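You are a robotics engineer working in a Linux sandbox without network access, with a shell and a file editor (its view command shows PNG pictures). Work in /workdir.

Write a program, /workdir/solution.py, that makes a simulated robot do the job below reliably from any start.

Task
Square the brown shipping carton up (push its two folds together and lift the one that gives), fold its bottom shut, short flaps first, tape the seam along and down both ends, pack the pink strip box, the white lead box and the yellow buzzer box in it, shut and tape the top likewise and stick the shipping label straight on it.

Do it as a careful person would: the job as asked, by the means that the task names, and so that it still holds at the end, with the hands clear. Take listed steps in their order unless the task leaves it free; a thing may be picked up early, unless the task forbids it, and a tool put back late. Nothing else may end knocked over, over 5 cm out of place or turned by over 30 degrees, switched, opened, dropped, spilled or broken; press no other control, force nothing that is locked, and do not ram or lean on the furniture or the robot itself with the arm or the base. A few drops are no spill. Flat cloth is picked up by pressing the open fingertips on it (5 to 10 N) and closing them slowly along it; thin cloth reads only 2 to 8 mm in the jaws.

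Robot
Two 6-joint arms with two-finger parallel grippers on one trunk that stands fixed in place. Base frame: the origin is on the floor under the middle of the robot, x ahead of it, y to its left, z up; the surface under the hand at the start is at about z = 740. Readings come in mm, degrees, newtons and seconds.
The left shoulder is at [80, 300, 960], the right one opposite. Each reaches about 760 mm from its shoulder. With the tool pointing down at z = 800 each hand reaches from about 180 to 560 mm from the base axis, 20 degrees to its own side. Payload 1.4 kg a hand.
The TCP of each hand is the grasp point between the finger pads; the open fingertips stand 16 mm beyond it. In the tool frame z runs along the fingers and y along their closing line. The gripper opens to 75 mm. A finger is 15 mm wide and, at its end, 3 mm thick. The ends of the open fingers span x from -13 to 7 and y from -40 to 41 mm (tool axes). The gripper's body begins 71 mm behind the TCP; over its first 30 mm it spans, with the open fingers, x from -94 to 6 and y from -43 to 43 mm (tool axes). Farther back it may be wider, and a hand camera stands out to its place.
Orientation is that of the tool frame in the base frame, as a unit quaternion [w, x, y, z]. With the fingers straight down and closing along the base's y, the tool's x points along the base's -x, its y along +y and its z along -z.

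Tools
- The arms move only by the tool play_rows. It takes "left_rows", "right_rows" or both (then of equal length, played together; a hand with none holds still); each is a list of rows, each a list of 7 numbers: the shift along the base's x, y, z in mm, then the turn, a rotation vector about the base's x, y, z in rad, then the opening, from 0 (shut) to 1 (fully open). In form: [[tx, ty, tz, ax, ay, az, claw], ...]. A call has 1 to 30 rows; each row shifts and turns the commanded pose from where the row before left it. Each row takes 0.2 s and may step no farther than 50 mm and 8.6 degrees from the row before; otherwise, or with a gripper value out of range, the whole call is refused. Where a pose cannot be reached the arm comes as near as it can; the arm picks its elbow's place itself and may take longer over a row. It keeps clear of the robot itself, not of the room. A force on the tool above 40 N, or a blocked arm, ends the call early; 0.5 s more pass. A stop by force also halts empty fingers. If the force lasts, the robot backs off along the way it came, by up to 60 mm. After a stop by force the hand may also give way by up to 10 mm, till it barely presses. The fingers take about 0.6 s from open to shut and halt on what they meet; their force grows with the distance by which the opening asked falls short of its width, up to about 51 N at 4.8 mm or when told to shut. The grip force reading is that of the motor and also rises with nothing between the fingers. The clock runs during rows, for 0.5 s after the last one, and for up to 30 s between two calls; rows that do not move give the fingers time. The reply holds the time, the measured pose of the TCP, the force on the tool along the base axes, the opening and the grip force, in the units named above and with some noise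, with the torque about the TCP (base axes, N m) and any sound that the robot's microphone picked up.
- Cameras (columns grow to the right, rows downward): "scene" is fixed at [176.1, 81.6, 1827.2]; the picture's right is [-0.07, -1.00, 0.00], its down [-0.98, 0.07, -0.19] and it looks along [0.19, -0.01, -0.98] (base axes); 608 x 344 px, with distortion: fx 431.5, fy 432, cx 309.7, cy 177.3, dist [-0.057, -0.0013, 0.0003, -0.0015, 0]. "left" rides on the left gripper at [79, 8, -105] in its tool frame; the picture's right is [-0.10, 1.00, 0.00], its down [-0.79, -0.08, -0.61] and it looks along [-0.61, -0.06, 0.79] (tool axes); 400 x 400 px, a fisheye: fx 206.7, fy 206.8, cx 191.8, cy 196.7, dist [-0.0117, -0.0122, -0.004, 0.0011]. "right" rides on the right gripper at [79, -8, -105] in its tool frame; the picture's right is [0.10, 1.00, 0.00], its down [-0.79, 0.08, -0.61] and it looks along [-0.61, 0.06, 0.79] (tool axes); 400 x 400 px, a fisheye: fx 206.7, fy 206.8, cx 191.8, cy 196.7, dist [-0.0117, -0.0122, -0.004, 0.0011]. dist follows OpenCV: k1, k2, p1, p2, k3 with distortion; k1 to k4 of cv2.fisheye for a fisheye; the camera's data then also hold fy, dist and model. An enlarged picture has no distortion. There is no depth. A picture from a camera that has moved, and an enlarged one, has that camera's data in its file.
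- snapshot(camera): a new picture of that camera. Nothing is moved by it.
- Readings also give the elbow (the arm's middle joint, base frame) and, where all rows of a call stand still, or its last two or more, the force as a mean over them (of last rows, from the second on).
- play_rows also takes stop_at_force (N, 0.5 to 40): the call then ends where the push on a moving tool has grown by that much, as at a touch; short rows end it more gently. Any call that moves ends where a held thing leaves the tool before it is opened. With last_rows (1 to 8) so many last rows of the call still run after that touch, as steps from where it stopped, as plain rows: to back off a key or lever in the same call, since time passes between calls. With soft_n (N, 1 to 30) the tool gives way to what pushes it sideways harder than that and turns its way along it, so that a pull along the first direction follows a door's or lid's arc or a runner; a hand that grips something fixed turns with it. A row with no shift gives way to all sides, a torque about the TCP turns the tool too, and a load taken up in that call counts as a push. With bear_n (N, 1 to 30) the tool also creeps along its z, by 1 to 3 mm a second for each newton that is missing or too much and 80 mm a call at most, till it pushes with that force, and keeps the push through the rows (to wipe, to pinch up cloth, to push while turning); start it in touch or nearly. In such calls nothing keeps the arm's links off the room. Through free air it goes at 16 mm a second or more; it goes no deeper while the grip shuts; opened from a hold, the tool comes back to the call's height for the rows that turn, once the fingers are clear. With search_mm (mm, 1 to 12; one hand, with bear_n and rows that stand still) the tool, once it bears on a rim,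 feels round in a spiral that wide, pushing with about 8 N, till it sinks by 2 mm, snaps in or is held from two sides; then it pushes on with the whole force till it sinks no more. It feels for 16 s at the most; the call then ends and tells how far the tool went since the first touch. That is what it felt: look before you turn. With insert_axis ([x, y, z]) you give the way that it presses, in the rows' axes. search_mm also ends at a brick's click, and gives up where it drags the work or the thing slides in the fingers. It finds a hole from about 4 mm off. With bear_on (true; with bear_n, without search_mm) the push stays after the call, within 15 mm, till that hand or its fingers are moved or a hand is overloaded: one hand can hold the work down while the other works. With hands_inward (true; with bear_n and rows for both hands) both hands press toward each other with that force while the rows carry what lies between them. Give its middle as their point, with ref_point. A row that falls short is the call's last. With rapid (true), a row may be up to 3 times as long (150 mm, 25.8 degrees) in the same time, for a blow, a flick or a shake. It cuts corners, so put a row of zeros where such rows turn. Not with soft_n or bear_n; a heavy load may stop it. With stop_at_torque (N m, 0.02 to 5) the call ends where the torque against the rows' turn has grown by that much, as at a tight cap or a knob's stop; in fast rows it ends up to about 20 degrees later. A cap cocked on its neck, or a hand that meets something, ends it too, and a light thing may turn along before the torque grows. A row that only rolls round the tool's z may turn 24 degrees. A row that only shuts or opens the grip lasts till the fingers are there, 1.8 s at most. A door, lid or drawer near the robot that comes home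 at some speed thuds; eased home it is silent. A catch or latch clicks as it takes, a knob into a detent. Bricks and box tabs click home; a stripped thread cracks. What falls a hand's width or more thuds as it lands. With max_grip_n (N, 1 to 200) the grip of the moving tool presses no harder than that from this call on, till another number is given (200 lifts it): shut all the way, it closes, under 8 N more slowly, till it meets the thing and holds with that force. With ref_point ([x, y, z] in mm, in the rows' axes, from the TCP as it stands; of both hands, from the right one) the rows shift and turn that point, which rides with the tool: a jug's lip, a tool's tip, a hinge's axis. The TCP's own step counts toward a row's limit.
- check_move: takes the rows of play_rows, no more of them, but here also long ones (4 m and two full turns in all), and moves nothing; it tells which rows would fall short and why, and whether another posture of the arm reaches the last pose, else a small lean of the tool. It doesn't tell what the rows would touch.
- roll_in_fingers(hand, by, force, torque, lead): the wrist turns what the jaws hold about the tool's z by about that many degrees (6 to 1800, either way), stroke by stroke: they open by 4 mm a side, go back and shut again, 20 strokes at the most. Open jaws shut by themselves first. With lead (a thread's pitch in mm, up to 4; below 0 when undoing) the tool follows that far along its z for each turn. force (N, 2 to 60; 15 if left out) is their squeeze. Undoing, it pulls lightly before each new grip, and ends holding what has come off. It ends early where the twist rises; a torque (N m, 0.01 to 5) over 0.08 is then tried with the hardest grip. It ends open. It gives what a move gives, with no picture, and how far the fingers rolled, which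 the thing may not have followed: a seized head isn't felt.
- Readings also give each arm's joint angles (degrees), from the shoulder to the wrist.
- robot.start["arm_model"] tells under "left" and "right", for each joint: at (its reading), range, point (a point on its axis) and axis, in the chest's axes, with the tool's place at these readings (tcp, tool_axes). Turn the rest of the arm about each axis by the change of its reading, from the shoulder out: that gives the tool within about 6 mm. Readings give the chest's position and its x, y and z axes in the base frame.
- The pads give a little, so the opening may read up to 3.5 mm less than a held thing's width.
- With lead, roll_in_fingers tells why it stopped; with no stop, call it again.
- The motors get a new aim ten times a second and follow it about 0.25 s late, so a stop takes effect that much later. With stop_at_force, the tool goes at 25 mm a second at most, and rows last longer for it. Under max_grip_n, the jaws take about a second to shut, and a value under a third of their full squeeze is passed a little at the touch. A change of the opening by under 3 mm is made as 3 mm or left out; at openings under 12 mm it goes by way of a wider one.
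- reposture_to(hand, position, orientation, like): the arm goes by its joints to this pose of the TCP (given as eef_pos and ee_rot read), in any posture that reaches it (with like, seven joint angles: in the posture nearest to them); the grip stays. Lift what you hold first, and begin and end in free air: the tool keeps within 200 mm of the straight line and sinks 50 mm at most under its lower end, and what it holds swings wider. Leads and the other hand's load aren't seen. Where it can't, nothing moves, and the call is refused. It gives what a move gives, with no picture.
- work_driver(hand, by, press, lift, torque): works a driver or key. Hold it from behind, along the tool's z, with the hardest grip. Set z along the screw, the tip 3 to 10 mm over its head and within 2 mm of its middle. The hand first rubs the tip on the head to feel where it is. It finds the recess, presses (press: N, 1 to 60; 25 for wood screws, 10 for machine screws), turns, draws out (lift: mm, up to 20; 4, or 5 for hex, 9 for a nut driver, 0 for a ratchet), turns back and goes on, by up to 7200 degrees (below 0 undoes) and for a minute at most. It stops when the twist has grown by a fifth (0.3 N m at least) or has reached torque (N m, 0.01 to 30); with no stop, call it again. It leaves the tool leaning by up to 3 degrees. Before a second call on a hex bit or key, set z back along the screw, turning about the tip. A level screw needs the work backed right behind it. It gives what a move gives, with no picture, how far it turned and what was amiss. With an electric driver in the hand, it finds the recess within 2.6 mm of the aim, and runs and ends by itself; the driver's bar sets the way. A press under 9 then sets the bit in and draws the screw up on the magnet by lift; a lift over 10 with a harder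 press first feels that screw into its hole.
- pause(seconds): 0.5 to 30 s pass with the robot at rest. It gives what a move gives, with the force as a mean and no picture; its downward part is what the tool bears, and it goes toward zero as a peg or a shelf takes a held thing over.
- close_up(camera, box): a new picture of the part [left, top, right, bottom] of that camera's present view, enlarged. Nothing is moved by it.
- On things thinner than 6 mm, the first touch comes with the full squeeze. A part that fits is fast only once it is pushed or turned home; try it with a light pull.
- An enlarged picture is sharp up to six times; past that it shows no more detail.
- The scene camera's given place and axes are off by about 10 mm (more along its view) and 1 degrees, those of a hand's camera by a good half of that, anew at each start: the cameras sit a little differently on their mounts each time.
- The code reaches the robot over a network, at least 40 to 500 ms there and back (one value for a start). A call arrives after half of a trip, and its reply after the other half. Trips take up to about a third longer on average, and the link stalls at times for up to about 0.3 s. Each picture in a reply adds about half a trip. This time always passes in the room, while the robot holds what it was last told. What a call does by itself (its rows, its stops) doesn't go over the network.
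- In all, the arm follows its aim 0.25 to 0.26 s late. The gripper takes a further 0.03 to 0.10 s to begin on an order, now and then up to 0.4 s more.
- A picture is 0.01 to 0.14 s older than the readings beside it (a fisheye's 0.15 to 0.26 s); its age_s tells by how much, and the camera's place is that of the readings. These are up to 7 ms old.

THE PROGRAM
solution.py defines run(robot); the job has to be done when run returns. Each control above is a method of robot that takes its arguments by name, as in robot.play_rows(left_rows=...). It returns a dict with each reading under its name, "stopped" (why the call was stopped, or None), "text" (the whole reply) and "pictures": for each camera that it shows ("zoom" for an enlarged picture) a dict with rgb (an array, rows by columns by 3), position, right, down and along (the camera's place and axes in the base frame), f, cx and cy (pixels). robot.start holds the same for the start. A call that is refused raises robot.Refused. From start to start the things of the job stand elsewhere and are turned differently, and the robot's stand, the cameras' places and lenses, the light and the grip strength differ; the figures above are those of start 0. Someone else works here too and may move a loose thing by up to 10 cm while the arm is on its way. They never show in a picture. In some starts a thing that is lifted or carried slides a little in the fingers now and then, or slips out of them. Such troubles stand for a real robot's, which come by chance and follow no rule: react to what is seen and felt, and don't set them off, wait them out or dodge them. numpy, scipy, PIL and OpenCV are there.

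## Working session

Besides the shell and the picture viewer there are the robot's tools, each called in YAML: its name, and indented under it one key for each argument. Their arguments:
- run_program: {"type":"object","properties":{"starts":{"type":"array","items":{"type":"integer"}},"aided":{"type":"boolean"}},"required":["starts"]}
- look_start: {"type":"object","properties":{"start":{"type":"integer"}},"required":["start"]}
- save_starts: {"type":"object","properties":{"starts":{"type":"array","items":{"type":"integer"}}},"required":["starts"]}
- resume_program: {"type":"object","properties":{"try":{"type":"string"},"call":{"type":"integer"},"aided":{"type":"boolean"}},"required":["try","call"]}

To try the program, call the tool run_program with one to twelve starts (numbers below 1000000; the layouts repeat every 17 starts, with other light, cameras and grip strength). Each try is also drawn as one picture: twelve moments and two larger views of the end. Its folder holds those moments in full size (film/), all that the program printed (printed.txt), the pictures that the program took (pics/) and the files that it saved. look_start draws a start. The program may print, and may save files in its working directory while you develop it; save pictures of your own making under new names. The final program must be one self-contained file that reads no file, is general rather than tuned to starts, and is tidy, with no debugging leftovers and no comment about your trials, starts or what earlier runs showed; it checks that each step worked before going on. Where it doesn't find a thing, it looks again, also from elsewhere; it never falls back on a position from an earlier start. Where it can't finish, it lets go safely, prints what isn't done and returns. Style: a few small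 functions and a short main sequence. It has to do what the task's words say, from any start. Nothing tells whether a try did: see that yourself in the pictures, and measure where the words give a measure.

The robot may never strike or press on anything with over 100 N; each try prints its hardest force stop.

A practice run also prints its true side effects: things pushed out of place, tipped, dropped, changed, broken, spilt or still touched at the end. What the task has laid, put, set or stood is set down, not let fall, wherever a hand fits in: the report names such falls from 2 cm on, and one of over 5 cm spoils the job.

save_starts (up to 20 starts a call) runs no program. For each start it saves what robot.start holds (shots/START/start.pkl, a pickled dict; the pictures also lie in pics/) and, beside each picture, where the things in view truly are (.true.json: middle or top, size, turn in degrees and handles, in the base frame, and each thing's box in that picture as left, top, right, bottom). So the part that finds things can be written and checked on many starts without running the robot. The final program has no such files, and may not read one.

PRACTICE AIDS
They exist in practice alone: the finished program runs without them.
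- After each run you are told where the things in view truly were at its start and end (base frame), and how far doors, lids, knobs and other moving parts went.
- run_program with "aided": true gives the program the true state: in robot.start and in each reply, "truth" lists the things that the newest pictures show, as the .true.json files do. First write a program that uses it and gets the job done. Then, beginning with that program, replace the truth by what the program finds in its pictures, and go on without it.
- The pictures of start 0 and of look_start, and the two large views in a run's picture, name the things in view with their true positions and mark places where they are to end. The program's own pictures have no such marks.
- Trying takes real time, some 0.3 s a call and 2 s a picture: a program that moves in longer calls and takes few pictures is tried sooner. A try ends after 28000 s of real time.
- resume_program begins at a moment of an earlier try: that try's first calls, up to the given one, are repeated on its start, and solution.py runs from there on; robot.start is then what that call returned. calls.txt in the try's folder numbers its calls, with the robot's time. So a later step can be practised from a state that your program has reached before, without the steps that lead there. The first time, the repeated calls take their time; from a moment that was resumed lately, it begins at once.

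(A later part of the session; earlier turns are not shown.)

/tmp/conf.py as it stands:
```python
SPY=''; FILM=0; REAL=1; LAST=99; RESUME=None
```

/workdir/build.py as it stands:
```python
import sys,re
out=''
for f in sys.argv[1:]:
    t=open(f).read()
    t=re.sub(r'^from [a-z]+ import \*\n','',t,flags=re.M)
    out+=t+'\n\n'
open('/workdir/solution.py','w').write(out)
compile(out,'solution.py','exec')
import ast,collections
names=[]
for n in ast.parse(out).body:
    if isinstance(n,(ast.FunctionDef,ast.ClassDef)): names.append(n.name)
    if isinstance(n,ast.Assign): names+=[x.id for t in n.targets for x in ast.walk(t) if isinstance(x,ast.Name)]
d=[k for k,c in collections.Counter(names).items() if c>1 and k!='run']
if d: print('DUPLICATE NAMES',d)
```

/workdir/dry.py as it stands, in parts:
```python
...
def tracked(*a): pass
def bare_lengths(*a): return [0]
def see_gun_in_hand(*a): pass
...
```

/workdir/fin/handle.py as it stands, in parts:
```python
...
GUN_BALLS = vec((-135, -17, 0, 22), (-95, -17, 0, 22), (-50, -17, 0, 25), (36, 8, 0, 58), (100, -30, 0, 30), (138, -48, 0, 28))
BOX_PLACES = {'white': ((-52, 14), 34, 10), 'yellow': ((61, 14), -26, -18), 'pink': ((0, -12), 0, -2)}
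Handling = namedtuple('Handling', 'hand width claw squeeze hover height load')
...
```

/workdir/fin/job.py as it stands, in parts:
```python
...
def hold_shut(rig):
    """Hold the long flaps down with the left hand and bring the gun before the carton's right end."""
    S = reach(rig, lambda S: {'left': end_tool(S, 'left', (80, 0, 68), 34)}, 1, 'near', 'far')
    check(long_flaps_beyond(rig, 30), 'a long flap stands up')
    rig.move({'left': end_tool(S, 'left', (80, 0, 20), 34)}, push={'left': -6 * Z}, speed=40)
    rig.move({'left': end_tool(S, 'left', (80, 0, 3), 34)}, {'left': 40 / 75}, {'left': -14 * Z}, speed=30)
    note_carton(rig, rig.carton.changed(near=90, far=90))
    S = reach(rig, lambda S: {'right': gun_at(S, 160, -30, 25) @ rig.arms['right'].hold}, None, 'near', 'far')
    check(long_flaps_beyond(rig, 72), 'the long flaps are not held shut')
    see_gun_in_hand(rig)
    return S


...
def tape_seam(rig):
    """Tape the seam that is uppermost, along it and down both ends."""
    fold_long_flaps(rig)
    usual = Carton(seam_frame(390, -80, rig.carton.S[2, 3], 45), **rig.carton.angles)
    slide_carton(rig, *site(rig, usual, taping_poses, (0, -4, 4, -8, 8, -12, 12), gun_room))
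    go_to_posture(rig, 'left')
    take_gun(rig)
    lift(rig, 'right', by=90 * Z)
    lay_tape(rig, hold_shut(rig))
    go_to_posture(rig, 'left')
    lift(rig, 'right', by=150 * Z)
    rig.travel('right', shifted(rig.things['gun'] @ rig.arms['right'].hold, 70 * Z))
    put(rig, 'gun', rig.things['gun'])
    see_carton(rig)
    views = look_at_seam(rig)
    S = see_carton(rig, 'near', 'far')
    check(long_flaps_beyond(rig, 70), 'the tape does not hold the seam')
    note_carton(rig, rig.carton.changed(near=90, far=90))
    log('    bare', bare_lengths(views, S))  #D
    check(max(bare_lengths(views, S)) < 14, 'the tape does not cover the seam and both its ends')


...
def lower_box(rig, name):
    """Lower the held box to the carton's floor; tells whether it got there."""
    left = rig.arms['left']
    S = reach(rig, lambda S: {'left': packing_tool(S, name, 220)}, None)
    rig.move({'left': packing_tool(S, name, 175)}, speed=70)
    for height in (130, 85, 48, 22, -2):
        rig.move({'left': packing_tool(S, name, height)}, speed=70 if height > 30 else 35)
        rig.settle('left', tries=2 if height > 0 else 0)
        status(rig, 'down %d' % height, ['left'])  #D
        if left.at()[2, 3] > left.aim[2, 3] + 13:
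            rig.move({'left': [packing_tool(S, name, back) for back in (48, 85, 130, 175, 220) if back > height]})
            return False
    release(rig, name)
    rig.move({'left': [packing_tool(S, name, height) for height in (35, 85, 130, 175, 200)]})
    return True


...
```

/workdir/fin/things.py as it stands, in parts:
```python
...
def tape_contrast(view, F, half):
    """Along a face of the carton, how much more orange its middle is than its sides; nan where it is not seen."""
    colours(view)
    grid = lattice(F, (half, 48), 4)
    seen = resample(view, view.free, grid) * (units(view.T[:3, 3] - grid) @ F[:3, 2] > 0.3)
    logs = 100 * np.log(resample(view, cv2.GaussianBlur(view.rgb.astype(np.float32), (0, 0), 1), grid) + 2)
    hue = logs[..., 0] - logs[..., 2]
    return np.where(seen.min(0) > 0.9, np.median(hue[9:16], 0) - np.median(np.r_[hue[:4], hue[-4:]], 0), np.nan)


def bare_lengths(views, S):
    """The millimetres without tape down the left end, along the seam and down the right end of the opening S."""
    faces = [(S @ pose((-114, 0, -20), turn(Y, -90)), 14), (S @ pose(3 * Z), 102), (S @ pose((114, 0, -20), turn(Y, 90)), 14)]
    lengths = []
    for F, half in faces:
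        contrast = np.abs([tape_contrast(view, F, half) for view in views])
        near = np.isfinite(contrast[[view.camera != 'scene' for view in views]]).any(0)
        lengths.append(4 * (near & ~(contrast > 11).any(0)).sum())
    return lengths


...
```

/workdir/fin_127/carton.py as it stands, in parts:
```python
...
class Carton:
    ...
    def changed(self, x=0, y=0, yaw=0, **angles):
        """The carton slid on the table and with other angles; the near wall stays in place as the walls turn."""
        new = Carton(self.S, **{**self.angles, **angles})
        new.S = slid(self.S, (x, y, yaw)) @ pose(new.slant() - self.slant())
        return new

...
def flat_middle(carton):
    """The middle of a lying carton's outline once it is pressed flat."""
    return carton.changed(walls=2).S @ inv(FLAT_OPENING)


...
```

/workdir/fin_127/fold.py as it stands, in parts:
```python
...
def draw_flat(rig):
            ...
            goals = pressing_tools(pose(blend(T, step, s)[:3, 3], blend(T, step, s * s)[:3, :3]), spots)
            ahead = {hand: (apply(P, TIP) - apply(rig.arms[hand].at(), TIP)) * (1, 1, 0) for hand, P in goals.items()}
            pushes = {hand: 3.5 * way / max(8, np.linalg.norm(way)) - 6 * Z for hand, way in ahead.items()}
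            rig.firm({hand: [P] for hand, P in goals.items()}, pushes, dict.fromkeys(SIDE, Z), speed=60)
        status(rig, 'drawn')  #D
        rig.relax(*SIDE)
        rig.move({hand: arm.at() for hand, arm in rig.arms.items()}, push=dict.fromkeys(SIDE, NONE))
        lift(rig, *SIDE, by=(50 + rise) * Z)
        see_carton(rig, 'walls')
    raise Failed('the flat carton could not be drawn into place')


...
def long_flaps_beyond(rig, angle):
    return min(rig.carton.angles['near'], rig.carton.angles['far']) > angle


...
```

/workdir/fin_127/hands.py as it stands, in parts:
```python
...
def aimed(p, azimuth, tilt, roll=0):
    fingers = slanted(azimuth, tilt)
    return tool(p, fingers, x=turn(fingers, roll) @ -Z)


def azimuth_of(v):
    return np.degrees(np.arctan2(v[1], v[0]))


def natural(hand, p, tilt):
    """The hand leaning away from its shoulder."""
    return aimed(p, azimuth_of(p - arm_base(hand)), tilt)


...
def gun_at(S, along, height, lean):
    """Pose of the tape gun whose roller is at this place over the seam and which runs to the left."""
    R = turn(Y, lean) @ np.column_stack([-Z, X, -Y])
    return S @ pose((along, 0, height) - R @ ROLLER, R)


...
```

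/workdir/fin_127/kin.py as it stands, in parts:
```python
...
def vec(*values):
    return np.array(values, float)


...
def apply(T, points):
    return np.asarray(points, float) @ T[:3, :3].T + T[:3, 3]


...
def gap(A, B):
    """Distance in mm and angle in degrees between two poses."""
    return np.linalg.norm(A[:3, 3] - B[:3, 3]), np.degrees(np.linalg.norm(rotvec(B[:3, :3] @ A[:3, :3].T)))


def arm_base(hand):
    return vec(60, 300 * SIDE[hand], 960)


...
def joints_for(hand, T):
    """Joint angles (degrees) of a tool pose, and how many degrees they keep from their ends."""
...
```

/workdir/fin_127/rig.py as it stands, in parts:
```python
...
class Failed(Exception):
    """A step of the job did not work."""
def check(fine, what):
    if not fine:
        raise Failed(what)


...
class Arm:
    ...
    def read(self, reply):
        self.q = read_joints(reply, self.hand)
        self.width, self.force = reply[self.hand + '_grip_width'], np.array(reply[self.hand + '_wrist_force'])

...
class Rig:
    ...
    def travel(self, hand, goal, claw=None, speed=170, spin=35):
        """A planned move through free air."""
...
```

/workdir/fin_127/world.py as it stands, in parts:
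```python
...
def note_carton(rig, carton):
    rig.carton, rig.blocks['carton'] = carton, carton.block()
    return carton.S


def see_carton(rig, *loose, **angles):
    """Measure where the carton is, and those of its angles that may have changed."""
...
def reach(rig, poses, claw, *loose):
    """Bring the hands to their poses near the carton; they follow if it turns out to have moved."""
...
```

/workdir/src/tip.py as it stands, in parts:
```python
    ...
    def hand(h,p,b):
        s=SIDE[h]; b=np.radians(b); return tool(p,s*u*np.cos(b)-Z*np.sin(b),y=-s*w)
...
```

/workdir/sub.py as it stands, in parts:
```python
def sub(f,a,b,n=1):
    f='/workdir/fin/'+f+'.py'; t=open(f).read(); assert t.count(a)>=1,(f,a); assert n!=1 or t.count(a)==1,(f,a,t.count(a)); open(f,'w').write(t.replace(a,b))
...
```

View /workdir/pics/m.png

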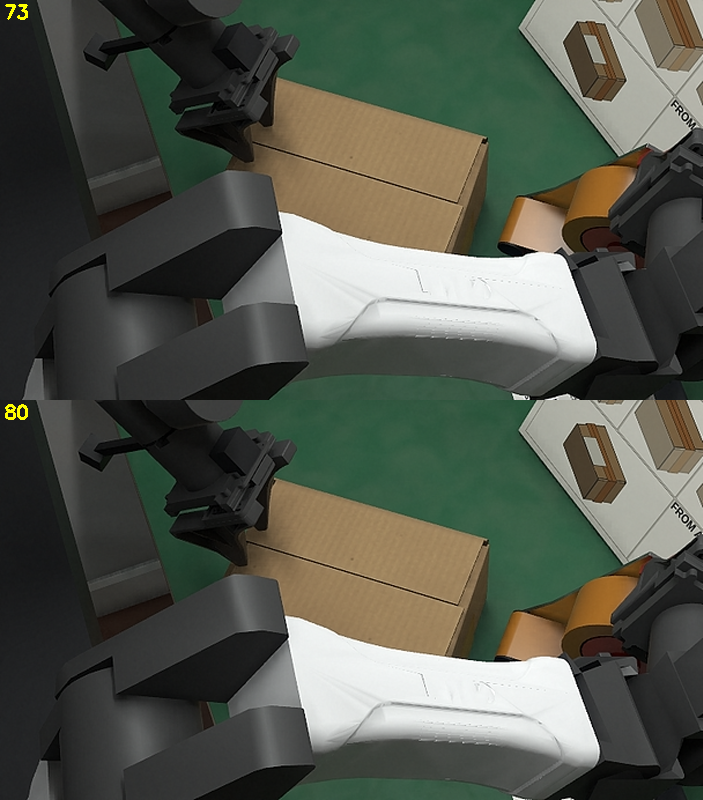

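```bash
cd /workdir && python3 - <<'E'
from sub import *
sub('job','''    note_carton(rig, rig.carton.changed(near=90, far=90))
    S = reach(rig, lambda S: {'right': gun_at(S, 160, -30, 25) @ rig.arms['right'].hold}, None, 'near', 'far')
    check(long_flaps_beyond(rig, 72), 'the long flaps are not held shut')
    see_gun_in_hand(rig)
''','''    S = see_carton(rig, 'near', 'far', near=90, far=90)
    check(long_flaps_beyond(rig, 72), 'the long flaps are not held shut')
    rig.travel('right', gun_at(S, 160, -30, 25) @ rig.arms['right'].hold)
    see_gun_in_hand(rig)
''')
sub('job',"left.aim[2, 3] + 13","left.aim[2, 3] + 20")
sub('handle',"'white': ((-52, 14), 34, 10), 'yellow': ((61, 14), -26, -18)","'white': ((-50, 14), 34, 10), 'yellow': ((58, 14), -26, -18)")
sub('job',"check(max(bare_lengths(views, S)) < 14,","check((bare_lengths(views, S) < vec(14, 40, 14)).all(),")
sub('things','''    hue = logs[..., 0] - logs[..., 2]
    return np.where(seen.min(0) > 0.9, np.median(hue[9:16], 0) - np.median(np.r_[hue[:4], hue[-4:]], 0), np.nan)''','''    more = np.median(logs[9:16], 0) - np.median(np.r_[logs[:4], logs[-4:]], 0)
    return np.where(seen.min(0) > 0.9, np.maximum(np.abs(more[:, 0] - more[:, 2]), more.mean(1) - 3), np.nan)''')
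sub('things',"how much more orange its middle is than its sides;","how much more orange or shiny its middle is than its sides;")
sub('things',"contrast = np.abs([tape_contrast(view, F, half) for view in views])","contrast = np.array([tape_contrast(view, F, half) for view in views])")
sub('hands','''    """The hand leaning away from its shoulder."""
    return aimed(p, azimuth_of(p - arm_base(hand)), tilt)''','''    """The hand leaning away from its shoulder, and turned so that it keeps off the other hand."""
    azimuth = azimuth_of(p - arm_base(hand))
    return aimed(p, azimuth, tilt, 0.6 * azimuth)''')
sub('fold','''        see_carton(rig, 'walls')
    raise Failed('the flat carton could not be drawn into place')''','''        see_carton(rig, 'walls')
    check((gap(flat_middle(rig.carton), goal) < vec(30, 12)).all(), 'the flat carton could not be drawn into place')''')
E
python3 - <<'E'
import os
os.environ['MODS']='kin cam plan rig mask cal see things carton hands track world handle fold job'; exec(open('/workdir/L.py').read())
for h,p in (('left',(320,53,748)),('right',(317,-149,748)),('left',(560,20,748)),('right',(500,0,748))):
    T=natural(h,vec(*p),5 if p[0]<400 else 20); print(h,'body end',apply(T,(-94,0,-85)),'cam',apply(T,(79,0,-105)),joints_for(h,T))
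E
sed -i 's/^def bare_lengths(\*a): return \[0\]/def bare_lengths(*a): return [0,0,0]/' dry.py; bash dall.sh | grep -o "^[0-9]*:\|FAIL[^;]*\|UNREACH[^;]*\|TIGHT[^;]*\|Error[^;]*" | tr '\n' ' '; cat fin/plan.py | sed -n 1,45p; sed -n 135,351p fin/fold.py
```

```text
left body end [400.22  32.05 855.74] cam [234.32  84.61 862.12] (array([-40.81,  37.52, 106.47,  31.02,  -0.24, -23.41]), np.float64(56.97983123341302))
right body end [ 398.08 -134.43  856.15] cam [ 228.01 -171.49  861.75] (array([ 28.14,  28.13, 123.17,  23.7 ,   0.2 ,  15.98]), np.float64(51.828403708669384))
left body end [614.4   20.98 872.58] cam [447.71  54.54 834.96] (array([-27.96,  73.  ,  38.74,  48.27,  -0.44, -16.33]), np.float64(22.735701707721987))
right body end [555.62  -0.78 872.05] cam [389.97 -40.15 835.45] (array([32.66, 59.2 , 66.25, 34.55,  0.56, 19.04]), np.float64(50.25369920744535))
0: 1: 2: 3: 4: 5: 6: 7: 8: 9: 10: 11: 12: 13: 14: 15: 16: from kin import *

TABLE = 740.0
FIXED = [(pose((0, 0, TABLE - 200)), (2000, 2000, 200)), (pose((0, 0, 672)), (182, 480, 200)),
         (pose((60, 300, 900)), (62, 62, 85)), (pose((60, -300, 900)), (62, 62, 85)), (pose((-40, 0, 1300)), (40, 70, 500))]


def balls(hand, q, width, held=()):
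    """Spheres (x, y, z, radius) that cover the hand, the forearm and what the hand holds."""
    T, points, _ = chain(hand, q)
    finger = [(-3, 2, 9, 8), (-7, 6, -12, 13), (-10, 12, -38, 17), (-38, 10, -45, 15), (-10, 24, -72, 20), (-72, 16, -72, 20)]
    own = [(x, s * (y + width / 2), z, r) for x, y, z, r in finger for s in (1, -1)]
    own += [(x, y, -86, 21) for x in (-9, -44, -79) for y in (-28, 28)]
    own += [(79, 8 * SIDE[hand], -105, 22), (38, 0, -118, 14), (-44, 0, -130, 38), (-85, 0, -125, 26)]
    own = np.array(own + list(held), float)
    own[:, :3] = apply(T, own[:, :3])
    arm = [np.r_[points[4], 40]] + [np.r_[points[3] + s * (points[2] - points[3]), 40] for s in (0, 0.25, 0.5, 0.75, 1)]
    return np.vstack([own, arm])


def whole_arm(hand, T, width, held=()):
    """Spheres that also cover the upper arm, for the other arm to keep clear of."""
    q = joints_for(hand, T)[0]
    points = chain(hand, q)[1]
    return np.vstack([balls(hand, q, width, held)] + [np.r_[points[1] + s * (points[2] - points[1]), 40] for s in (0, 0.25, 0.5, 0.75)])


def clearance(spheres, blocks, others=None):
    """Least distance of spheres from blocks (pose, half sizes) and from other spheres."""
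    least = np.inf
    for T, half in blocks:
        d = np.abs((spheres[:, :3] - T[:3, 3]) @ T[:3, :3]) - half
        least = min(least, (np.linalg.norm(d.clip(0), axis=1) + d.max(1).clip(None, 0) - spheres[:, 3]).min())
    if others is not None:
        apart = np.linalg.norm(spheres[:, None, :3] - others[:, :3], axis=2) - spheres[:, 3:] - others[:, 3]
        least = min(least, apart.min() - 10)
    return least


def plan_path(start, goal, shape, room, want=22.0):
    """Joint angles from start to goal that keep shape(q) clear by room(spheres), with as few bends as needed."""
    ends = [(shape(q), room(shape(q))) for q in (start, goal)]

    def steps(a, b):
        return np.linspace(a, b, int(np.abs(b - a).max() / 3) + 2)[1:]
    status(rig, 'stood', ['left'])  #D


def erect(rig):
    """Square the flat carton and stand it on its top flaps."""
    if rig.carton.lies():
        clear_site(rig)
        square_up(rig)
        goal = site(rig, Carton(seam_frame(385, -40, BOTTOM_UP)), lambda S: {'left': [hang_tool(S @ pose(-50 * X)), flap_tool(S, 69)], 'right': [end_tool(S, 'right', (70, 81, 97), 42)]})[0]
        holding, u = rig.arms['right'].aim, rig.carton.S[:3, 0]
        stand_up(rig, goal, -50, {'right': [shifted(holding, 30 * u + 40 * Z), shifted(holding, 70 * u + 50 * Z)]})
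        see_carton(rig, 'walls')


def hand_over(rig):
    """The right hand takes the standing carton by its far flap, and the left one leaves it."""
    left, right = rig.arms['left'], rig.arms['right']
    reach(rig, lambda S: {'right': end_tool(far_wall_frame(rig.carton), 'right', (70, 81, 97), 42)}, 0.5, 'walls')
    S = far_wall_frame(rig.carton)
    rig.move({'right': end_tool(S, 'right', (40, 81, 46), 42)}, speed=60)
    rig.settle('right')
    rig.move({'right': end_tool(S, 'right', (40, 77, 46), 42)}, {'right': 0}, rest=3)
    check(caught_flap(rig, 'right'), 'the carton was not handed over')
    if left.least_width:
        rig.grip({'left': 40 / 75})
        rig.move({'left': [shifted(left.aim, S[:3, :3] @ by) for by in ((-35, 0, 40), (-80, -15, 55), (-130, -40, 55))], 'right': right.aim}, push={'left': NONE, 'right': -2 * Z})
    see_carton(rig, 'walls')


def overbend(rig, angle):
    """Bend the corners of the held carton past square, so that they stay open."""
    S, walls = far_wall_frame(rig.carton), rig.carton.angles['walls']
    rig.travel('left', wall_tool(S, walls, 60, 40), 1)
    rig.move({'left': wall_tool(S, walls, 35), 'right': rig.arms['right'].aim}, push={'right': -2 * Z})
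    rig.settle('left')
    rig.move({'left': [wall_tool(S, a) for a in np.linspace(walls, angle, 12)]}, push={'left': 3 * S[:3, 0]}, speed=60)
    rig.move({'left': end_tool(S, 'left', (185, -28, 10), 48)}, push={'left': NONE}, speed=70)
    note_carton(rig, by_far_wall(S, walls=88))
    rig.corners_bent = True


def true_walls(rig):
    """Bend the held carton's walls on, or draw its far wall back, till they stand nearly square."""
    for angle in (122, 128, 132, 134):
        walls = rig.carton.angles['walls']
        if walls < 75 or not rig.corners_bent:
            overbend(rig, angle)
        elif walls > 93:
            square = rig.carton.changed(walls=86)
            by = (far_wall_frame(square) - far_wall_frame(rig.carton))[:3, 3]
            rig.move({'right': shifted(rig.arms['right'].aim, by)}, push={'right': NONE}, speed=30)
            rig.settle('right', tries=1)
            note_carton(rig, square)
        else:
            return
        see_carton(rig, 'walls')
    check(72 < rig.carton.angles['walls'] < 97, 'the carton does not stay square')


def fold_short_flaps(rig, *hands):
    """Each hand pushes the short flap at its end in and down into the opening; tells whether they stay there."""
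    reach(rig, lambda S: {hand: shifted(short_tool(far_wall_frame(rig.carton), hand, 0), 12 * Z) for hand in hands}, 0, 'walls', *hands)
    S = far_wall_frame(rig.carton)
    way = {hand: [short_tool(S, hand, k) for k in range(7)] for hand in hands}
    push = {hand: [S[:3, :3] @ turn(Y, SIDE[hand] * a) @ (SIDE[hand] * f, 0, 0) for f, a in ((4, 0), (5, 10), (4, 35), (3, 65), (3, 90), (3, 105))] for hand in hands}
    rig.move({hand: way[hand][0] for hand in hands})
    rig.settle(*hands)
    rig.move({hand: way[hand][1:4] for hand in hands}, push={hand: push[hand][:3] for hand in hands}, speed=22)
    short_by = max(-SIDE[hand] * apply(inv(S) @ rig.arms[hand].at(), TIP)[0] for hand in hands) - 70
    log('    short by %.0f' % short_by)  #D
    if short_by < 15:
        rig.move({hand: way[hand][4:] for hand in hands}, push={hand: push[hand][3:] for hand in hands}, speed=30)
        status(rig, 'short', hands)  #D
    away = ((75, 0, 25), (150, 10, 70)) if short_by < 15 else ((150, 30, 60),)
    rig.move({hand: [end_tool(S, hand, p, 42) for p in away] for hand in hands}, push=dict.fromkeys(hands, NONE), speed=70)
    if short_by < 15:
        note_carton(rig, Carton(S, **{**rig.carton.angles, 'walls': 90, **dict.fromkeys(hands, 62)}))
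    see_carton(rig, 'walls', *hands)
    return min(rig.carton.angles[hand] for hand in hands) > 42


def take_far_flap(rig):
    """Take the far flap with the left hand, leaning it out a little unless it is folded already."""
    for _ in range(3):
        if rig.arms['left'].least_width:
            return
        angle = rig.carton.angles['far'] if rig.carton.angles['far'] > 18 else -2
        S = reach(rig, lambda S: {'left': flap_tool(S, angle, 66, 140)}, 0.75, 'far')
        rig.move({'left': flap_tool(S, angle)}, speed=60)
        rig.settle('left')
        rig.grip({'left': 0})
        if not caught_flap(rig, 'left'):
            rig.move({'left': flap_tool(S, angle, 66, 140)}, {'left': 0.75})
    check(rig.arms['left'].least_width, 'the long flap was not caught')


def fold_bottom_short_flaps(rig):
    """One hand holds the carton by its far flap while the other folds the short flap at its end."""
    if rig.carton.angles['left'] < 42:
        hand_over(rig)
        check(any(true_walls(rig) or fold_short_flaps(rig, 'left') for _ in range(4)), 'a short flap did not fold')
    take_far_flap(rig)
    if rig.arms['right'].least_width:
        rig.grip({'right': 0.8})
        rig.move({'right': [end_tool(rig.carton.S, 'right', p[:3], 42, p[3]) for p in ((70, 77, 80, 5), (120, 68, 92, 12), (160, 45, 85, 15))]}, push={'right': NONE})
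    for _ in range(3):
        if fold_short_flaps(rig, 'right'):
            return
        rig.move({'left': about(apply(rig.carton.S, (0, 77, 0)), rig.carton.S[:3, 0], -5) @ rig.arms['left'].aim}, push={'left': -3 * Z})
    raise Failed('a short flap did not fold')


def fold_top_short_flaps(rig):
    check(any(fold_short_flaps(rig, *SIDE) for _ in range(2)), 'a short flap did not fold')


def long_flap_poses(S):
    return {'left': [flap_tool(S, 0, 70, 155), flap_tool(S, 69), flap_tool(S, 66, 62, 150)],
            'right': [bridge_tool(S, (-62, -43, 2)), near_tool(S, -14, 60)]}


def press_short_flaps(rig, S, lean, force):
    """Press both short flaps level, while the far flap leans out so that it does not pinch them; tells whether they went down."""
    rig.move({'right': bridge_tool(S, (-64, -43, 60)), 'left': flap_tool(S, lean)}, push={'right': NONE})
    rig.settle('right')
    rig.move({'right': bridge_tool(S, (-62, -43, 2))}, push={'right': -force * Z}, speed=40)
    status(rig, 'bridge', ['right'])  #D
    return rig.arms['right'].at()[2, 3] < rig.arms['right'].aim[2, 3] + 11


def fold_far_flap(rig):
    """Fold the far flap, which is in the left hand, while the right one keeps the short flaps down."""
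    left, S = rig.arms['left'], rig.carton.S
    goal, will_do = site(rig, Carton(seam_frame(405, -55, S[2, 3]), **rig.carton.angles), long_flap_poses, (0, -5, -10))
    if not will_do(S):
        held = inv(S) @ left.aim
        note_carton(rig, Carton(goal, **rig.carton.angles))
        rig.firm({'left': [blend(S, goal, s) @ held for s in (0.3, 0.6, 1, 1)]}, speed=60)
        rig.relax('left')
        S = see_carton(rig)
    if rig.carton.angles['far'] < 30:
        S = reach(rig, lambda S: {'right': bridge_tool(S, (20, -34, 100))}, 0)
        check(any(press_short_flaps(rig, S, *way) for way in ((-4, 4), (-11, 7), (-16, 10))), 'the short flaps do not go down')
        rig.move({'left': [flap_tool(S, angle) for angle in (14, 27, 40)]}, push={'left': NONE}, spin=14)
        rig.move({'right': [bridge_tool(S, (-50, -44, 40)), bridge_tool(S, (20, -44, 100))]}, push={'right': NONE})
    rig.move({'left': [flap_tool(S, angle) for angle in (52, 62, 69)]}, spin=14)
    status(rig, 'far', ['left'])  #D
    note_carton(rig, rig.carton.changed(far=68, left=89, right=89))


def push_near_flap(rig):
    """Push the near flap round its crease, as hard as it needs, while the left hand holds against it."""
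    left, right = rig.arms['left'], rig.arms['right']
    S = reach(rig, lambda S: {'right': shifted(near_tool(S, -14, 60), 40 * Z)}, 1, 'far', 'near')
    check(rig.carton.angles['far'] > 45, 'the far long flap did not fold')
    rig.move({'right': near_tool(S, -14, 60)})
    rig.settle('right')
    rig.move({'right': near_tool(S, 0, 60)}, speed=40)
    held, angle, force = inv(left.at()) @ S, 0, 6
    left.point = apply(held, (-20, 25, 19))
    for _ in range(14):
        across, down = force * np.cos(np.radians(angle)), force * np.sin(np.radians(angle)) + 1.5
        rig.move({'right': near_tool(S, angle + 8, 60), 'left': left.aim}, push={'right': across * S[:3, 1] - down * Z, 'left': (2 - across) * S[:3, 1]}, speed=40)
        tip = apply(inv(left.at() @ held) @ right.at(), TIP) + 39 * Y
        reached = np.degrees(np.arctan2(tip[1] + 5, tip[2]))
        log('    near', '%.0f %.0f' % (reached, force), tip)  #D
        angle, force = max(angle, reached), np.clip(force + 0.25 * (angle + 7 - reached), 4, 12)
        if angle > 52:
            break
    rig.move({'left': left.aim, 'right': near_tool(S, 62, 52)}, push={'left': NONE, 'right': 2 * S[:3, 1] - 8 * Z}, speed=40)
    left.point = TIP
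    check(angle > 33, 'the near long flap did not fold')
    return see_carton(rig, 'far', near=65)


def long_flaps_beyond(rig, angle):
    return min(rig.carton.angles['near'], rig.carton.angles['far']) > angle


def fold_long_flaps(rig):
    """Fold the far flap over the short ones, push the near one after it and crease both."""
    if not long_flaps_beyond(rig, 30):
        take_far_flap(rig)
        fold_far_flap(rig)
        S = push_near_flap(rig)
        rig.grip({'left': 16 / 75})
        rig.move({'left': [flap_tool(S, 68, 58, 112), flap_tool(S, 66, 62, 150)]}, speed=40)
        rig.move({'right': end_tool(S, 'right', (-10, 0, 3), 34)}, {'right': 40 / 75}, {'right': -14 * Z}, speed=30, rest=3)
        rig.move({'right': [end_tool(S, 'right', p, 34) for p in ((0, 0, 40), (40, 0, 85))]}, push={'right': NONE})
        see_carton(rig, 'far', 'near', near=46, far=46)
        check(all(30 < rig.carton.angles[flap] < 70 for flap in ('near', 'far')), 'the long flaps did not fold')


def slide_carton(rig, goal, will_do):
    """Take the standing carton between the open jaws by two opposite edges and slide it to the goal."""
    def corners(S, out=0, up=0):
        return {hand: shifted(corner_tool(S, hand, out, shy), up * Z) for hand in SIDE}

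    def squeeze(S):
        return {hand: SIDE[hand] * 6 * S[:3, :3] @ unit((114, -79, 0)) for hand in SIDE}
    for _ in range(4):
        if will_do(rig.carton.S):
            return
        shy = choose((0, 0.5, 1), lambda s: 6 * s, lambda s: ease(rig, 'right', [corner_tool(S, 'right', 42, s) for S in (rig.carton.S, goal)], FIXED, 56))[0]
        log('shy', shy)  #D
        S = reach(rig, lambda S: corners(S, 42, 15), 0.75)
        rig.move(corners(S, 16))
        rig.settle(*SIDE)
        rig.move(corners(S), push=squeeze(S), speed=30)
        way = [blend(S, goal, s) for s in np.linspace(0, 1, 7)[1:]]
        note_carton(rig, Carton(goal, **rig.carton.angles))
        rig.move({hand: [corners(G)[hand] for G in way] for hand in SIDE}, push={hand: [squeeze(G)[hand] for G in way] for hand in SIDE}, speed=60)
        rig.settle(*SIDE, within=3, tries=2)
        status(rig, 'slid')  #D
        rig.move({hand: [corners(goal, 16)[hand], corners(goal, 42, 15)[hand]] for hand in SIDE}, push=dict.fromkeys(SIDE, NONE), speed=60)
        see_carton(rig)
    check((gap(rig.carton.S, goal) < vec(35, 10)).all(), 'the carton could not be slid into place')
```

```bash
cd /workdir && bash d.sh 1 99 && wc -l solution.py fin/*.py && cat d.sh && cat ev.sh
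```

```text
  2545 solution.py
   108 fin/cal.py
    46 fin/cam.py
    76 fin/carton.py
   117 fin/dev.py
   351 fin/fold.py
   232 fin/handle.py
   124 fin/hands.py
   325 fin/job.py
   136 fin/kin.py
    49 fin/mask.py
    71 fin/plan.py
   265 fin/rig.py
   130 fin/see.py
   145 fin/things.py
   115 fin/track.py
   238 fin/world.py
    22 fin/x1.py
    18 fin/x2.py
  5113 total
# d.sh REAL LAST [run step]
cd /workdir; echo "SPY='$SPY'; FILM=${FILM:-0}; REAL=$1; LAST=$2; RESUME=$([ -n "$3" ] && echo "('$3',$4)" || echo None)" > /tmp/conf.py
python3 build.py fin/{kin,cam,plan,rig,mask,cal,see,things,carton,hands,track,world,handle,fold,job,dev}.py /tmp/conf.py
[ -n "$3" ] && python3 -c "
import pickle; print('resume at call',pickle.load(open('/workdir/runs/$3/ck%02d.pkl'%$4,'rb'))['dev']['n'])"; true
# ev.sh RUN [starts]: events
r=$1; shift; for d in $([ $# -gt 0 ] && for s in "$@"; do echo runs/${r}_start$s; done || ls -d runs/${r}_start*); do echo "#### $d"; grep -n "MISHAP\|FAILED\|CRASH\|DONE\|STOP\|ANCHOR\|UNREACH\|TIGHT\|bare\|label at\|^==" $d/log.txt | sed 's/np\.\(float\|int\)64//g; s/array//g; s/stopped in //; s/; the commanded pose is now the measured one//; s/ (the readings are from after the stop)//' | awk -F: '/:== /{split($2,a," "); st=a[2]; next} /bare \[\(0\), \(0\), \(0\)/{next} {k=$0; sub(/^[0-9]+:/,"",k); k=substr(k,1,14); if(k!=p)print "[" st "] " substr($0,1,130); p=k}' | head -${N:-14}; done
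```

run_program:
  starts: [117,111,106,116,115,105,107,109,118,102,104,110]
  aided: true

```text
start 117: the program ran to its end; ended at 1482 s after 1196 calls; force stops 0; side effects: none; picture: runs/130_start117/film.png
truly, at the start (base frame, mm): pink strip box middle [366.0, 252.0, 758.0], turned 144.0 degrees; brown shipping carton inside top [311.0, 31.0, 818.0], turned -122.0 degrees; white lead box middle [220.0, 367.0, 759.0], turned -120.0 degrees; yellow buzzer box middle [423.0, 382.0, 757.0], turned 95.0 degrees; shipping label middle [460.0, -293.0, 815.0], turned -90.0 degrees; red tape gun middle [344.0, -436.0, 769.0], turned -2.0 degrees; label feeder middle [486.0, -293.0, 777.0], turned -90.0 degrees; brown shipping carton right top flap middle [325.0, -194.0, 744.0], turned to -0.0 degrees (shut 90.0, open 0.0); brown shipping carton left bottom flap middle [295.0, 82.0, 748.0], turned to 0.0 degrees (shut 90.0, open 0.0); brown shipping carton back top flap middle [346.0, -166.0, 751.0], turned to 0.0 degrees (shut 90.0, open 0.0); brown shipping carton right wall middle [252.0, -150.0, 744.0], turned to 2.0 degrees (shut 90.0, open 0.0); brown shipping carton front bottom flap middle [273.0, 54.0, 742.0], turned to 0.0 degrees (shut 90.0, open 0.0); brown shipping carton left wall middle [367.0, 38.0, 748.0], turned to 2.0 degrees (shut 90.0, open 0.0); brown shipping carton back wall middle [271.0, -120.0, 751.0], turned to 178.0 degrees (shut 90.0, open 0.0); brown shipping carton left top flap middle [440.0, -7.0, 748.0], turned to 0.0 degrees (shut 90.0, open 0.0); brown shipping carton back bottom flap middle [195.0, -73.0, 751.0], turned to 0.0 degrees (shut 90.0, open 0.0)
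truly, at the end (base frame, mm): brown shipping carton middle [483.0, 9.0, 792.0], turned -93.0 degrees; shipping label middle [379.0, 17.0, 845.0], turned -6.0 degrees; red tape gun middle [355.0, -437.0, 769.0], turned -2.0 degrees; label feeder middle [486.0, -293.0, 777.0], turned -90.0 degrees; brown shipping carton left top flap middle [412.0, 84.0, 839.0], turned to 89.8 degrees (shut 90.0, open 0.0); brown shipping carton left wall middle [412.0, 122.0, 792.0], turned to 87.4 degrees (shut 90.0, open 0.0); brown shipping carton right top flap middle [401.0, -63.0, 839.0], turned to 89.8 degrees (shut 90.0, open 0.0); brown shipping carton right wall middle [400.0, -101.0, 792.0], turned to 87.4 degrees (shut 90.0, open 0.0); brown shipping carton back top flap middle [368.0, 9.0, 843.0], turned to 90.1 degrees (shut 90.0, open 0.0); brown shipping carton front top flap middle [445.0, 11.0, 843.0], turned to 90.1 degrees (shut 90.0, open 0.0); brown shipping carton back wall middle [330.0, 11.0, 792.0], turned to 92.6 degrees (shut 90.0, open 0.0)
truly, parts that move: brown shipping carton right top flap turns from 90 (shut) to 0 (open) degrees: -0 at the start, -0.1 to 128.7 on the way, 89.8 at the end; brown shipping carton left bottom flap turns from 90 (shut) to 0 (open) degrees: 0 at the start, 0 to 124.1 on the way, 89.7 at the end; brown shipping carton back top flap turns from 90 (shut) to 0 (open) degrees: 0 at the start, -2.1 to 90.3 on the way, 90.1 at the end; brown shipping carton right wall turns from 90 (shut) to 0 (open) degrees: 2 at the start, 2 to 120.2 on the way, 87.4 at the end; brown shipping carton front bottom flap turns from 90 (shut) to 0 (open) degrees: 0 at the start, -1.8 to 90.3 on the way, 90 at the end; brown shipping carton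 left wall turns from 90 (shut) to 0 (open) degrees: 2 at the start, 2 to 120.2 on the way, 87.4 at the end; brown shipping carton back wall turns from 90 (shut) to 0 (open) degrees: 178 at the start, 59.8 to 178 on the way, 92.6 at the end; brown shipping carton left top flap turns from 90 (shut) to 0 (open) degrees: 0 at the start, -1 to 126.5 on the way, 89.8 at the end

start 111: the program ran to its end; ended at 1376 s after 1000 calls; force stops 0; side effects: none; picture: runs/130_start111/film.png
truly, at the start (base frame, mm): brown shipping carton middle [339.0, -27.0, 742.0], turned -94.0 degrees; pink strip box middle [303.0, 176.0, 758.0], turned -9.0 degrees; brown shipping carton inside top [295.0, -24.0, 818.0], turned -94.0 degrees; white lead box middle [240.0, 327.0, 759.0], turned -108.0 degrees; yellow buzzer box middle [400.0, 366.0, 757.0], turned 80.0 degrees; shipping label middle [544.0, -361.0, 815.0], turned -96.0 degrees; brown shipping carton back wall middle [329.0, -177.0, 751.0], turned to 178.0 degrees (shut 90.0, open 0.0); brown shipping carton back bottom flap middle [241.0, -171.0, 751.0], turned to 0.0 degrees (shut 90.0, open 0.0); brown shipping carton left wall middle [342.0, 8.0, 748.0], turned to 2.0 degrees (shut 90.0, open 0.0); brown shipping carton front bottom flap middle [251.0, -21.0, 742.0], turned to 0.0 degrees (shut 90.0, open 0.0); brown shipping carton left bottom flap middle [257.0, 14.0, 748.0], turned to 0.0 degrees (shut 90.0, open 0.0); brown shipping carton right wall middle [327.0, -212.0, 744.0], turned to 2.0 degrees (shut 90.0, open 0.0); brown shipping carton back top flap middle [418.0, -183.0, 751.0], turned to 0.0 degrees (shut 90.0, open 0.0); brown shipping carton front top flap middle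 [428.0, -33.0, 742.0], turned to 0.0 degrees (shut 90.0, open 0.0); brown shipping carton left top flap middle [427.0, 2.0, 748.0], turned to 0.0 degrees (shut 90.0, open 0.0); brown shipping carton right top flap middle [412.0, -218.0, 744.0], turned to -0.0 degrees (shut 90.0, open 0.0)
truly, at the end (base frame, mm): brown shipping carton middle [462.0, 13.0, 792.0], turned -83.0 degrees; shipping label middle [363.0, 2.0, 846.0], turned 1.0 degrees; red tape gun middle [344.0, -480.0, 769.0], turned 24.0 degrees; brown shipping carton left top flap middle [378.0, 73.0, 839.0], turned to 89.8 degrees (shut 90.0, open 0.0); brown shipping carton left wall middle [372.0, 111.0, 792.0], turned to 87.5 degrees (shut 90.0, open 0.0); brown shipping carton right top flap middle [394.0, -73.0, 839.0], turned to 89.8 degrees (shut 90.0, open 0.0); brown shipping carton right wall middle [401.0, -111.0, 792.0], turned to 87.5 degrees (shut 90.0, open 0.0); label feeder middle [570.0, -363.0, 777.0], turned -96.0 degrees; brown shipping carton front top flap middle [424.0, 8.0, 843.0], turned to 90.0 degrees (shut 90.0, open 0.0); brown shipping carton back top flap middle [349.0, -8.0, 843.0], turned to 90.1 degrees (shut 90.0, open 0.0); brown shipping carton back wall middle [311.0, -13.0, 792.0], turned to 92.5 degrees (shut 90.0, open 0.0)
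truly, parts that move: brown shipping carton back wall turns from 90 (shut) to 0 (open) degrees: 178 at the start, 63.3 to 178 on the way, 92.5 at the end; brown shipping carton back bottom flap turns from 90 (shut) to 0 (open) degrees: 0 at the start, -4.9 to 90.3 on the way, 90 at the end; brown shipping carton left wall turns from 90 (shut) to 0 (open) degrees: 2 at the start, 2 to 116.7 on the way, 87.5 at the end; brown shipping carton front bottom flap turns from 90 (shut) to 0 (open) degrees: 0 at the start, -1.7 to 90.3 on the way, 90 at the end; brown shipping carton left bottom flap turns from 90 (shut) to 0 (open) degrees: 0 at the start, 0 to 121.8 on the way, 89.7 at the end; brown shipping carton right wall turns from 90 (shut) to 0 (open) degrees: 2 at the start, 2 to 116.7 on the way, 87.5 at the end; brown shipping carton back top flap turns from 90 (shut) to 0 (open) degrees: 0 at the start, -1.5 to 90.3 on the way, 90.1 at the end; brown shipping carton front top flap turns from 90 (shut) to 0 (open) degrees: 0 at the start, -7.7 to 90.3 on the way, 90 at the end

start 106: the program ran to its end; ended at 1600 s after 1095 calls; force stops 0; side effects: none; picture: runs/130_start106/film.png
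truly, at the start (base frame, mm): brown shipping carton middle [352.0, -39.0, 742.0], turned -93.0 degrees; pink strip box middle [332.0, 260.0, 758.0], turned -99.0 degrees; brown shipping carton inside top [307.0, -36.0, 818.0], turned -93.0 degrees; white lead box middle [472.0, 308.0, 759.0], turned -8.0 degrees; yellow buzzer box middle [512.0, 147.0, 757.0], turned 146.0 degrees; shipping label middle [500.0, -328.0, 815.0], turned -99.0 degrees; brown shipping carton back wall middle [343.0, -189.0, 751.0], turned to 178.0 degrees (shut 90.0, open 0.0); brown shipping carton back bottom flap middle [254.0, -184.0, 751.0], turned to 0.0 degrees (shut 90.0, open 0.0); brown shipping carton front bottom flap middle [263.0, -34.0, 742.0], turned to 0.0 degrees (shut 90.0, open 0.0); brown shipping carton left wall middle [354.0, -4.0, 748.0], turned to 2.0 degrees (shut 90.0, open 0.0); brown shipping carton left bottom flap middle [269.0, 1.0, 748.0], turned to 0.0 degrees (shut 90.0, open 0.0); brown shipping carton back top flap middle [432.0, -194.0, 751.0], turned to 0.0 degrees (shut 90.0, open 0.0); brown shipping carton front top flap middle [440.0, -44.0, 742.0], turned to 0.0 degrees (shut 90.0, open 0.0); brown shipping carton left top flap middle [438.0, -9.0, 748.0], turned to 0.0 degrees (shut 90.0, open 0.0); label feeder middle [525.0, -332.0, 777.0], turned -99.0 degrees
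truly, at the end (base frame, mm): brown shipping carton middle [478.0, 29.0, 792.0], turned -84.0 degrees; shipping label middle [376.0, 18.0, 845.0], turned 6.0 degrees; label feeder middle [525.0, -332.0, 777.0], turned -99.0 degrees; brown shipping carton left top flap middle [396.0, 91.0, 839.0], turned to 89.7 degrees (shut 90.0, open 0.0); brown shipping carton left wall middle [390.0, 129.0, 792.0], turned to 87.4 degrees (shut 90.0, open 0.0); brown shipping carton right top flap middle [408.0, -56.0, 839.0], turned to 89.7 degrees (shut 90.0, open 0.0); brown shipping carton right wall middle [414.0, -94.0, 792.0], turned to 87.4 degrees (shut 90.0, open 0.0); red tape gun middle [542.0, -471.0, 769.0], turned 5.0 degrees; brown shipping carton back top flap middle [364.0, 10.0, 843.0], turned to 90.0 degrees (shut 90.0, open 0.0); brown shipping carton front top flap middle [440.0, 25.0, 843.0], turned to 90.0 degrees (shut 90.0, open 0.0); brown shipping carton back wall middle [326.0, 6.0, 792.0], turned to 92.6 degrees (shut 90.0, open 0.0)
truly, parts that move: brown shipping carton back wall turns from 90 (shut) to 0 (open) degrees: 178 at the start, 61.9 to 178 on the way, 92.6 at the end; brown shipping carton back bottom flap turns from 90 (shut) to 0 (open) degrees: 0 at the start, -7.1 to 90.3 on the way, 90 at the end; brown shipping carton front bottom flap turns from 90 (shut) to 0 (open) degrees: 0 at the start, -1.1 to 90.3 on the way, 90 at the end; brown shipping carton left wall turns from 90 (shut) to 0 (open) degrees: 2 at the start, 2 to 118.1 on the way, 87.4 at the end; brown shipping carton left bottom flap turns from 90 (shut) to 0 (open) degrees: 0 at the start, 0 to 123 on the way, 89.7 at the end; brown shipping carton back top flap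 turns from 90 (shut) to 0 (open) degrees: 0 at the start, -1.4 to 90.3 on the way, 90 at the end; brown shipping carton front top flap turns from 90 (shut) to 0 (open) degrees: 0 at the start, -7.6 to 90.3 on the way, 90 at the end; brown shipping carton left top flap turns from 90 (shut) to 0 (open) degrees: 0 at the start, -1.5 to 125.8 on the way, 89.7 at the end

start 116: the program ran to its end; ended at 2032 s after 1952 calls; force stops 0; side effects: none; picture: runs/130_start116/film.png
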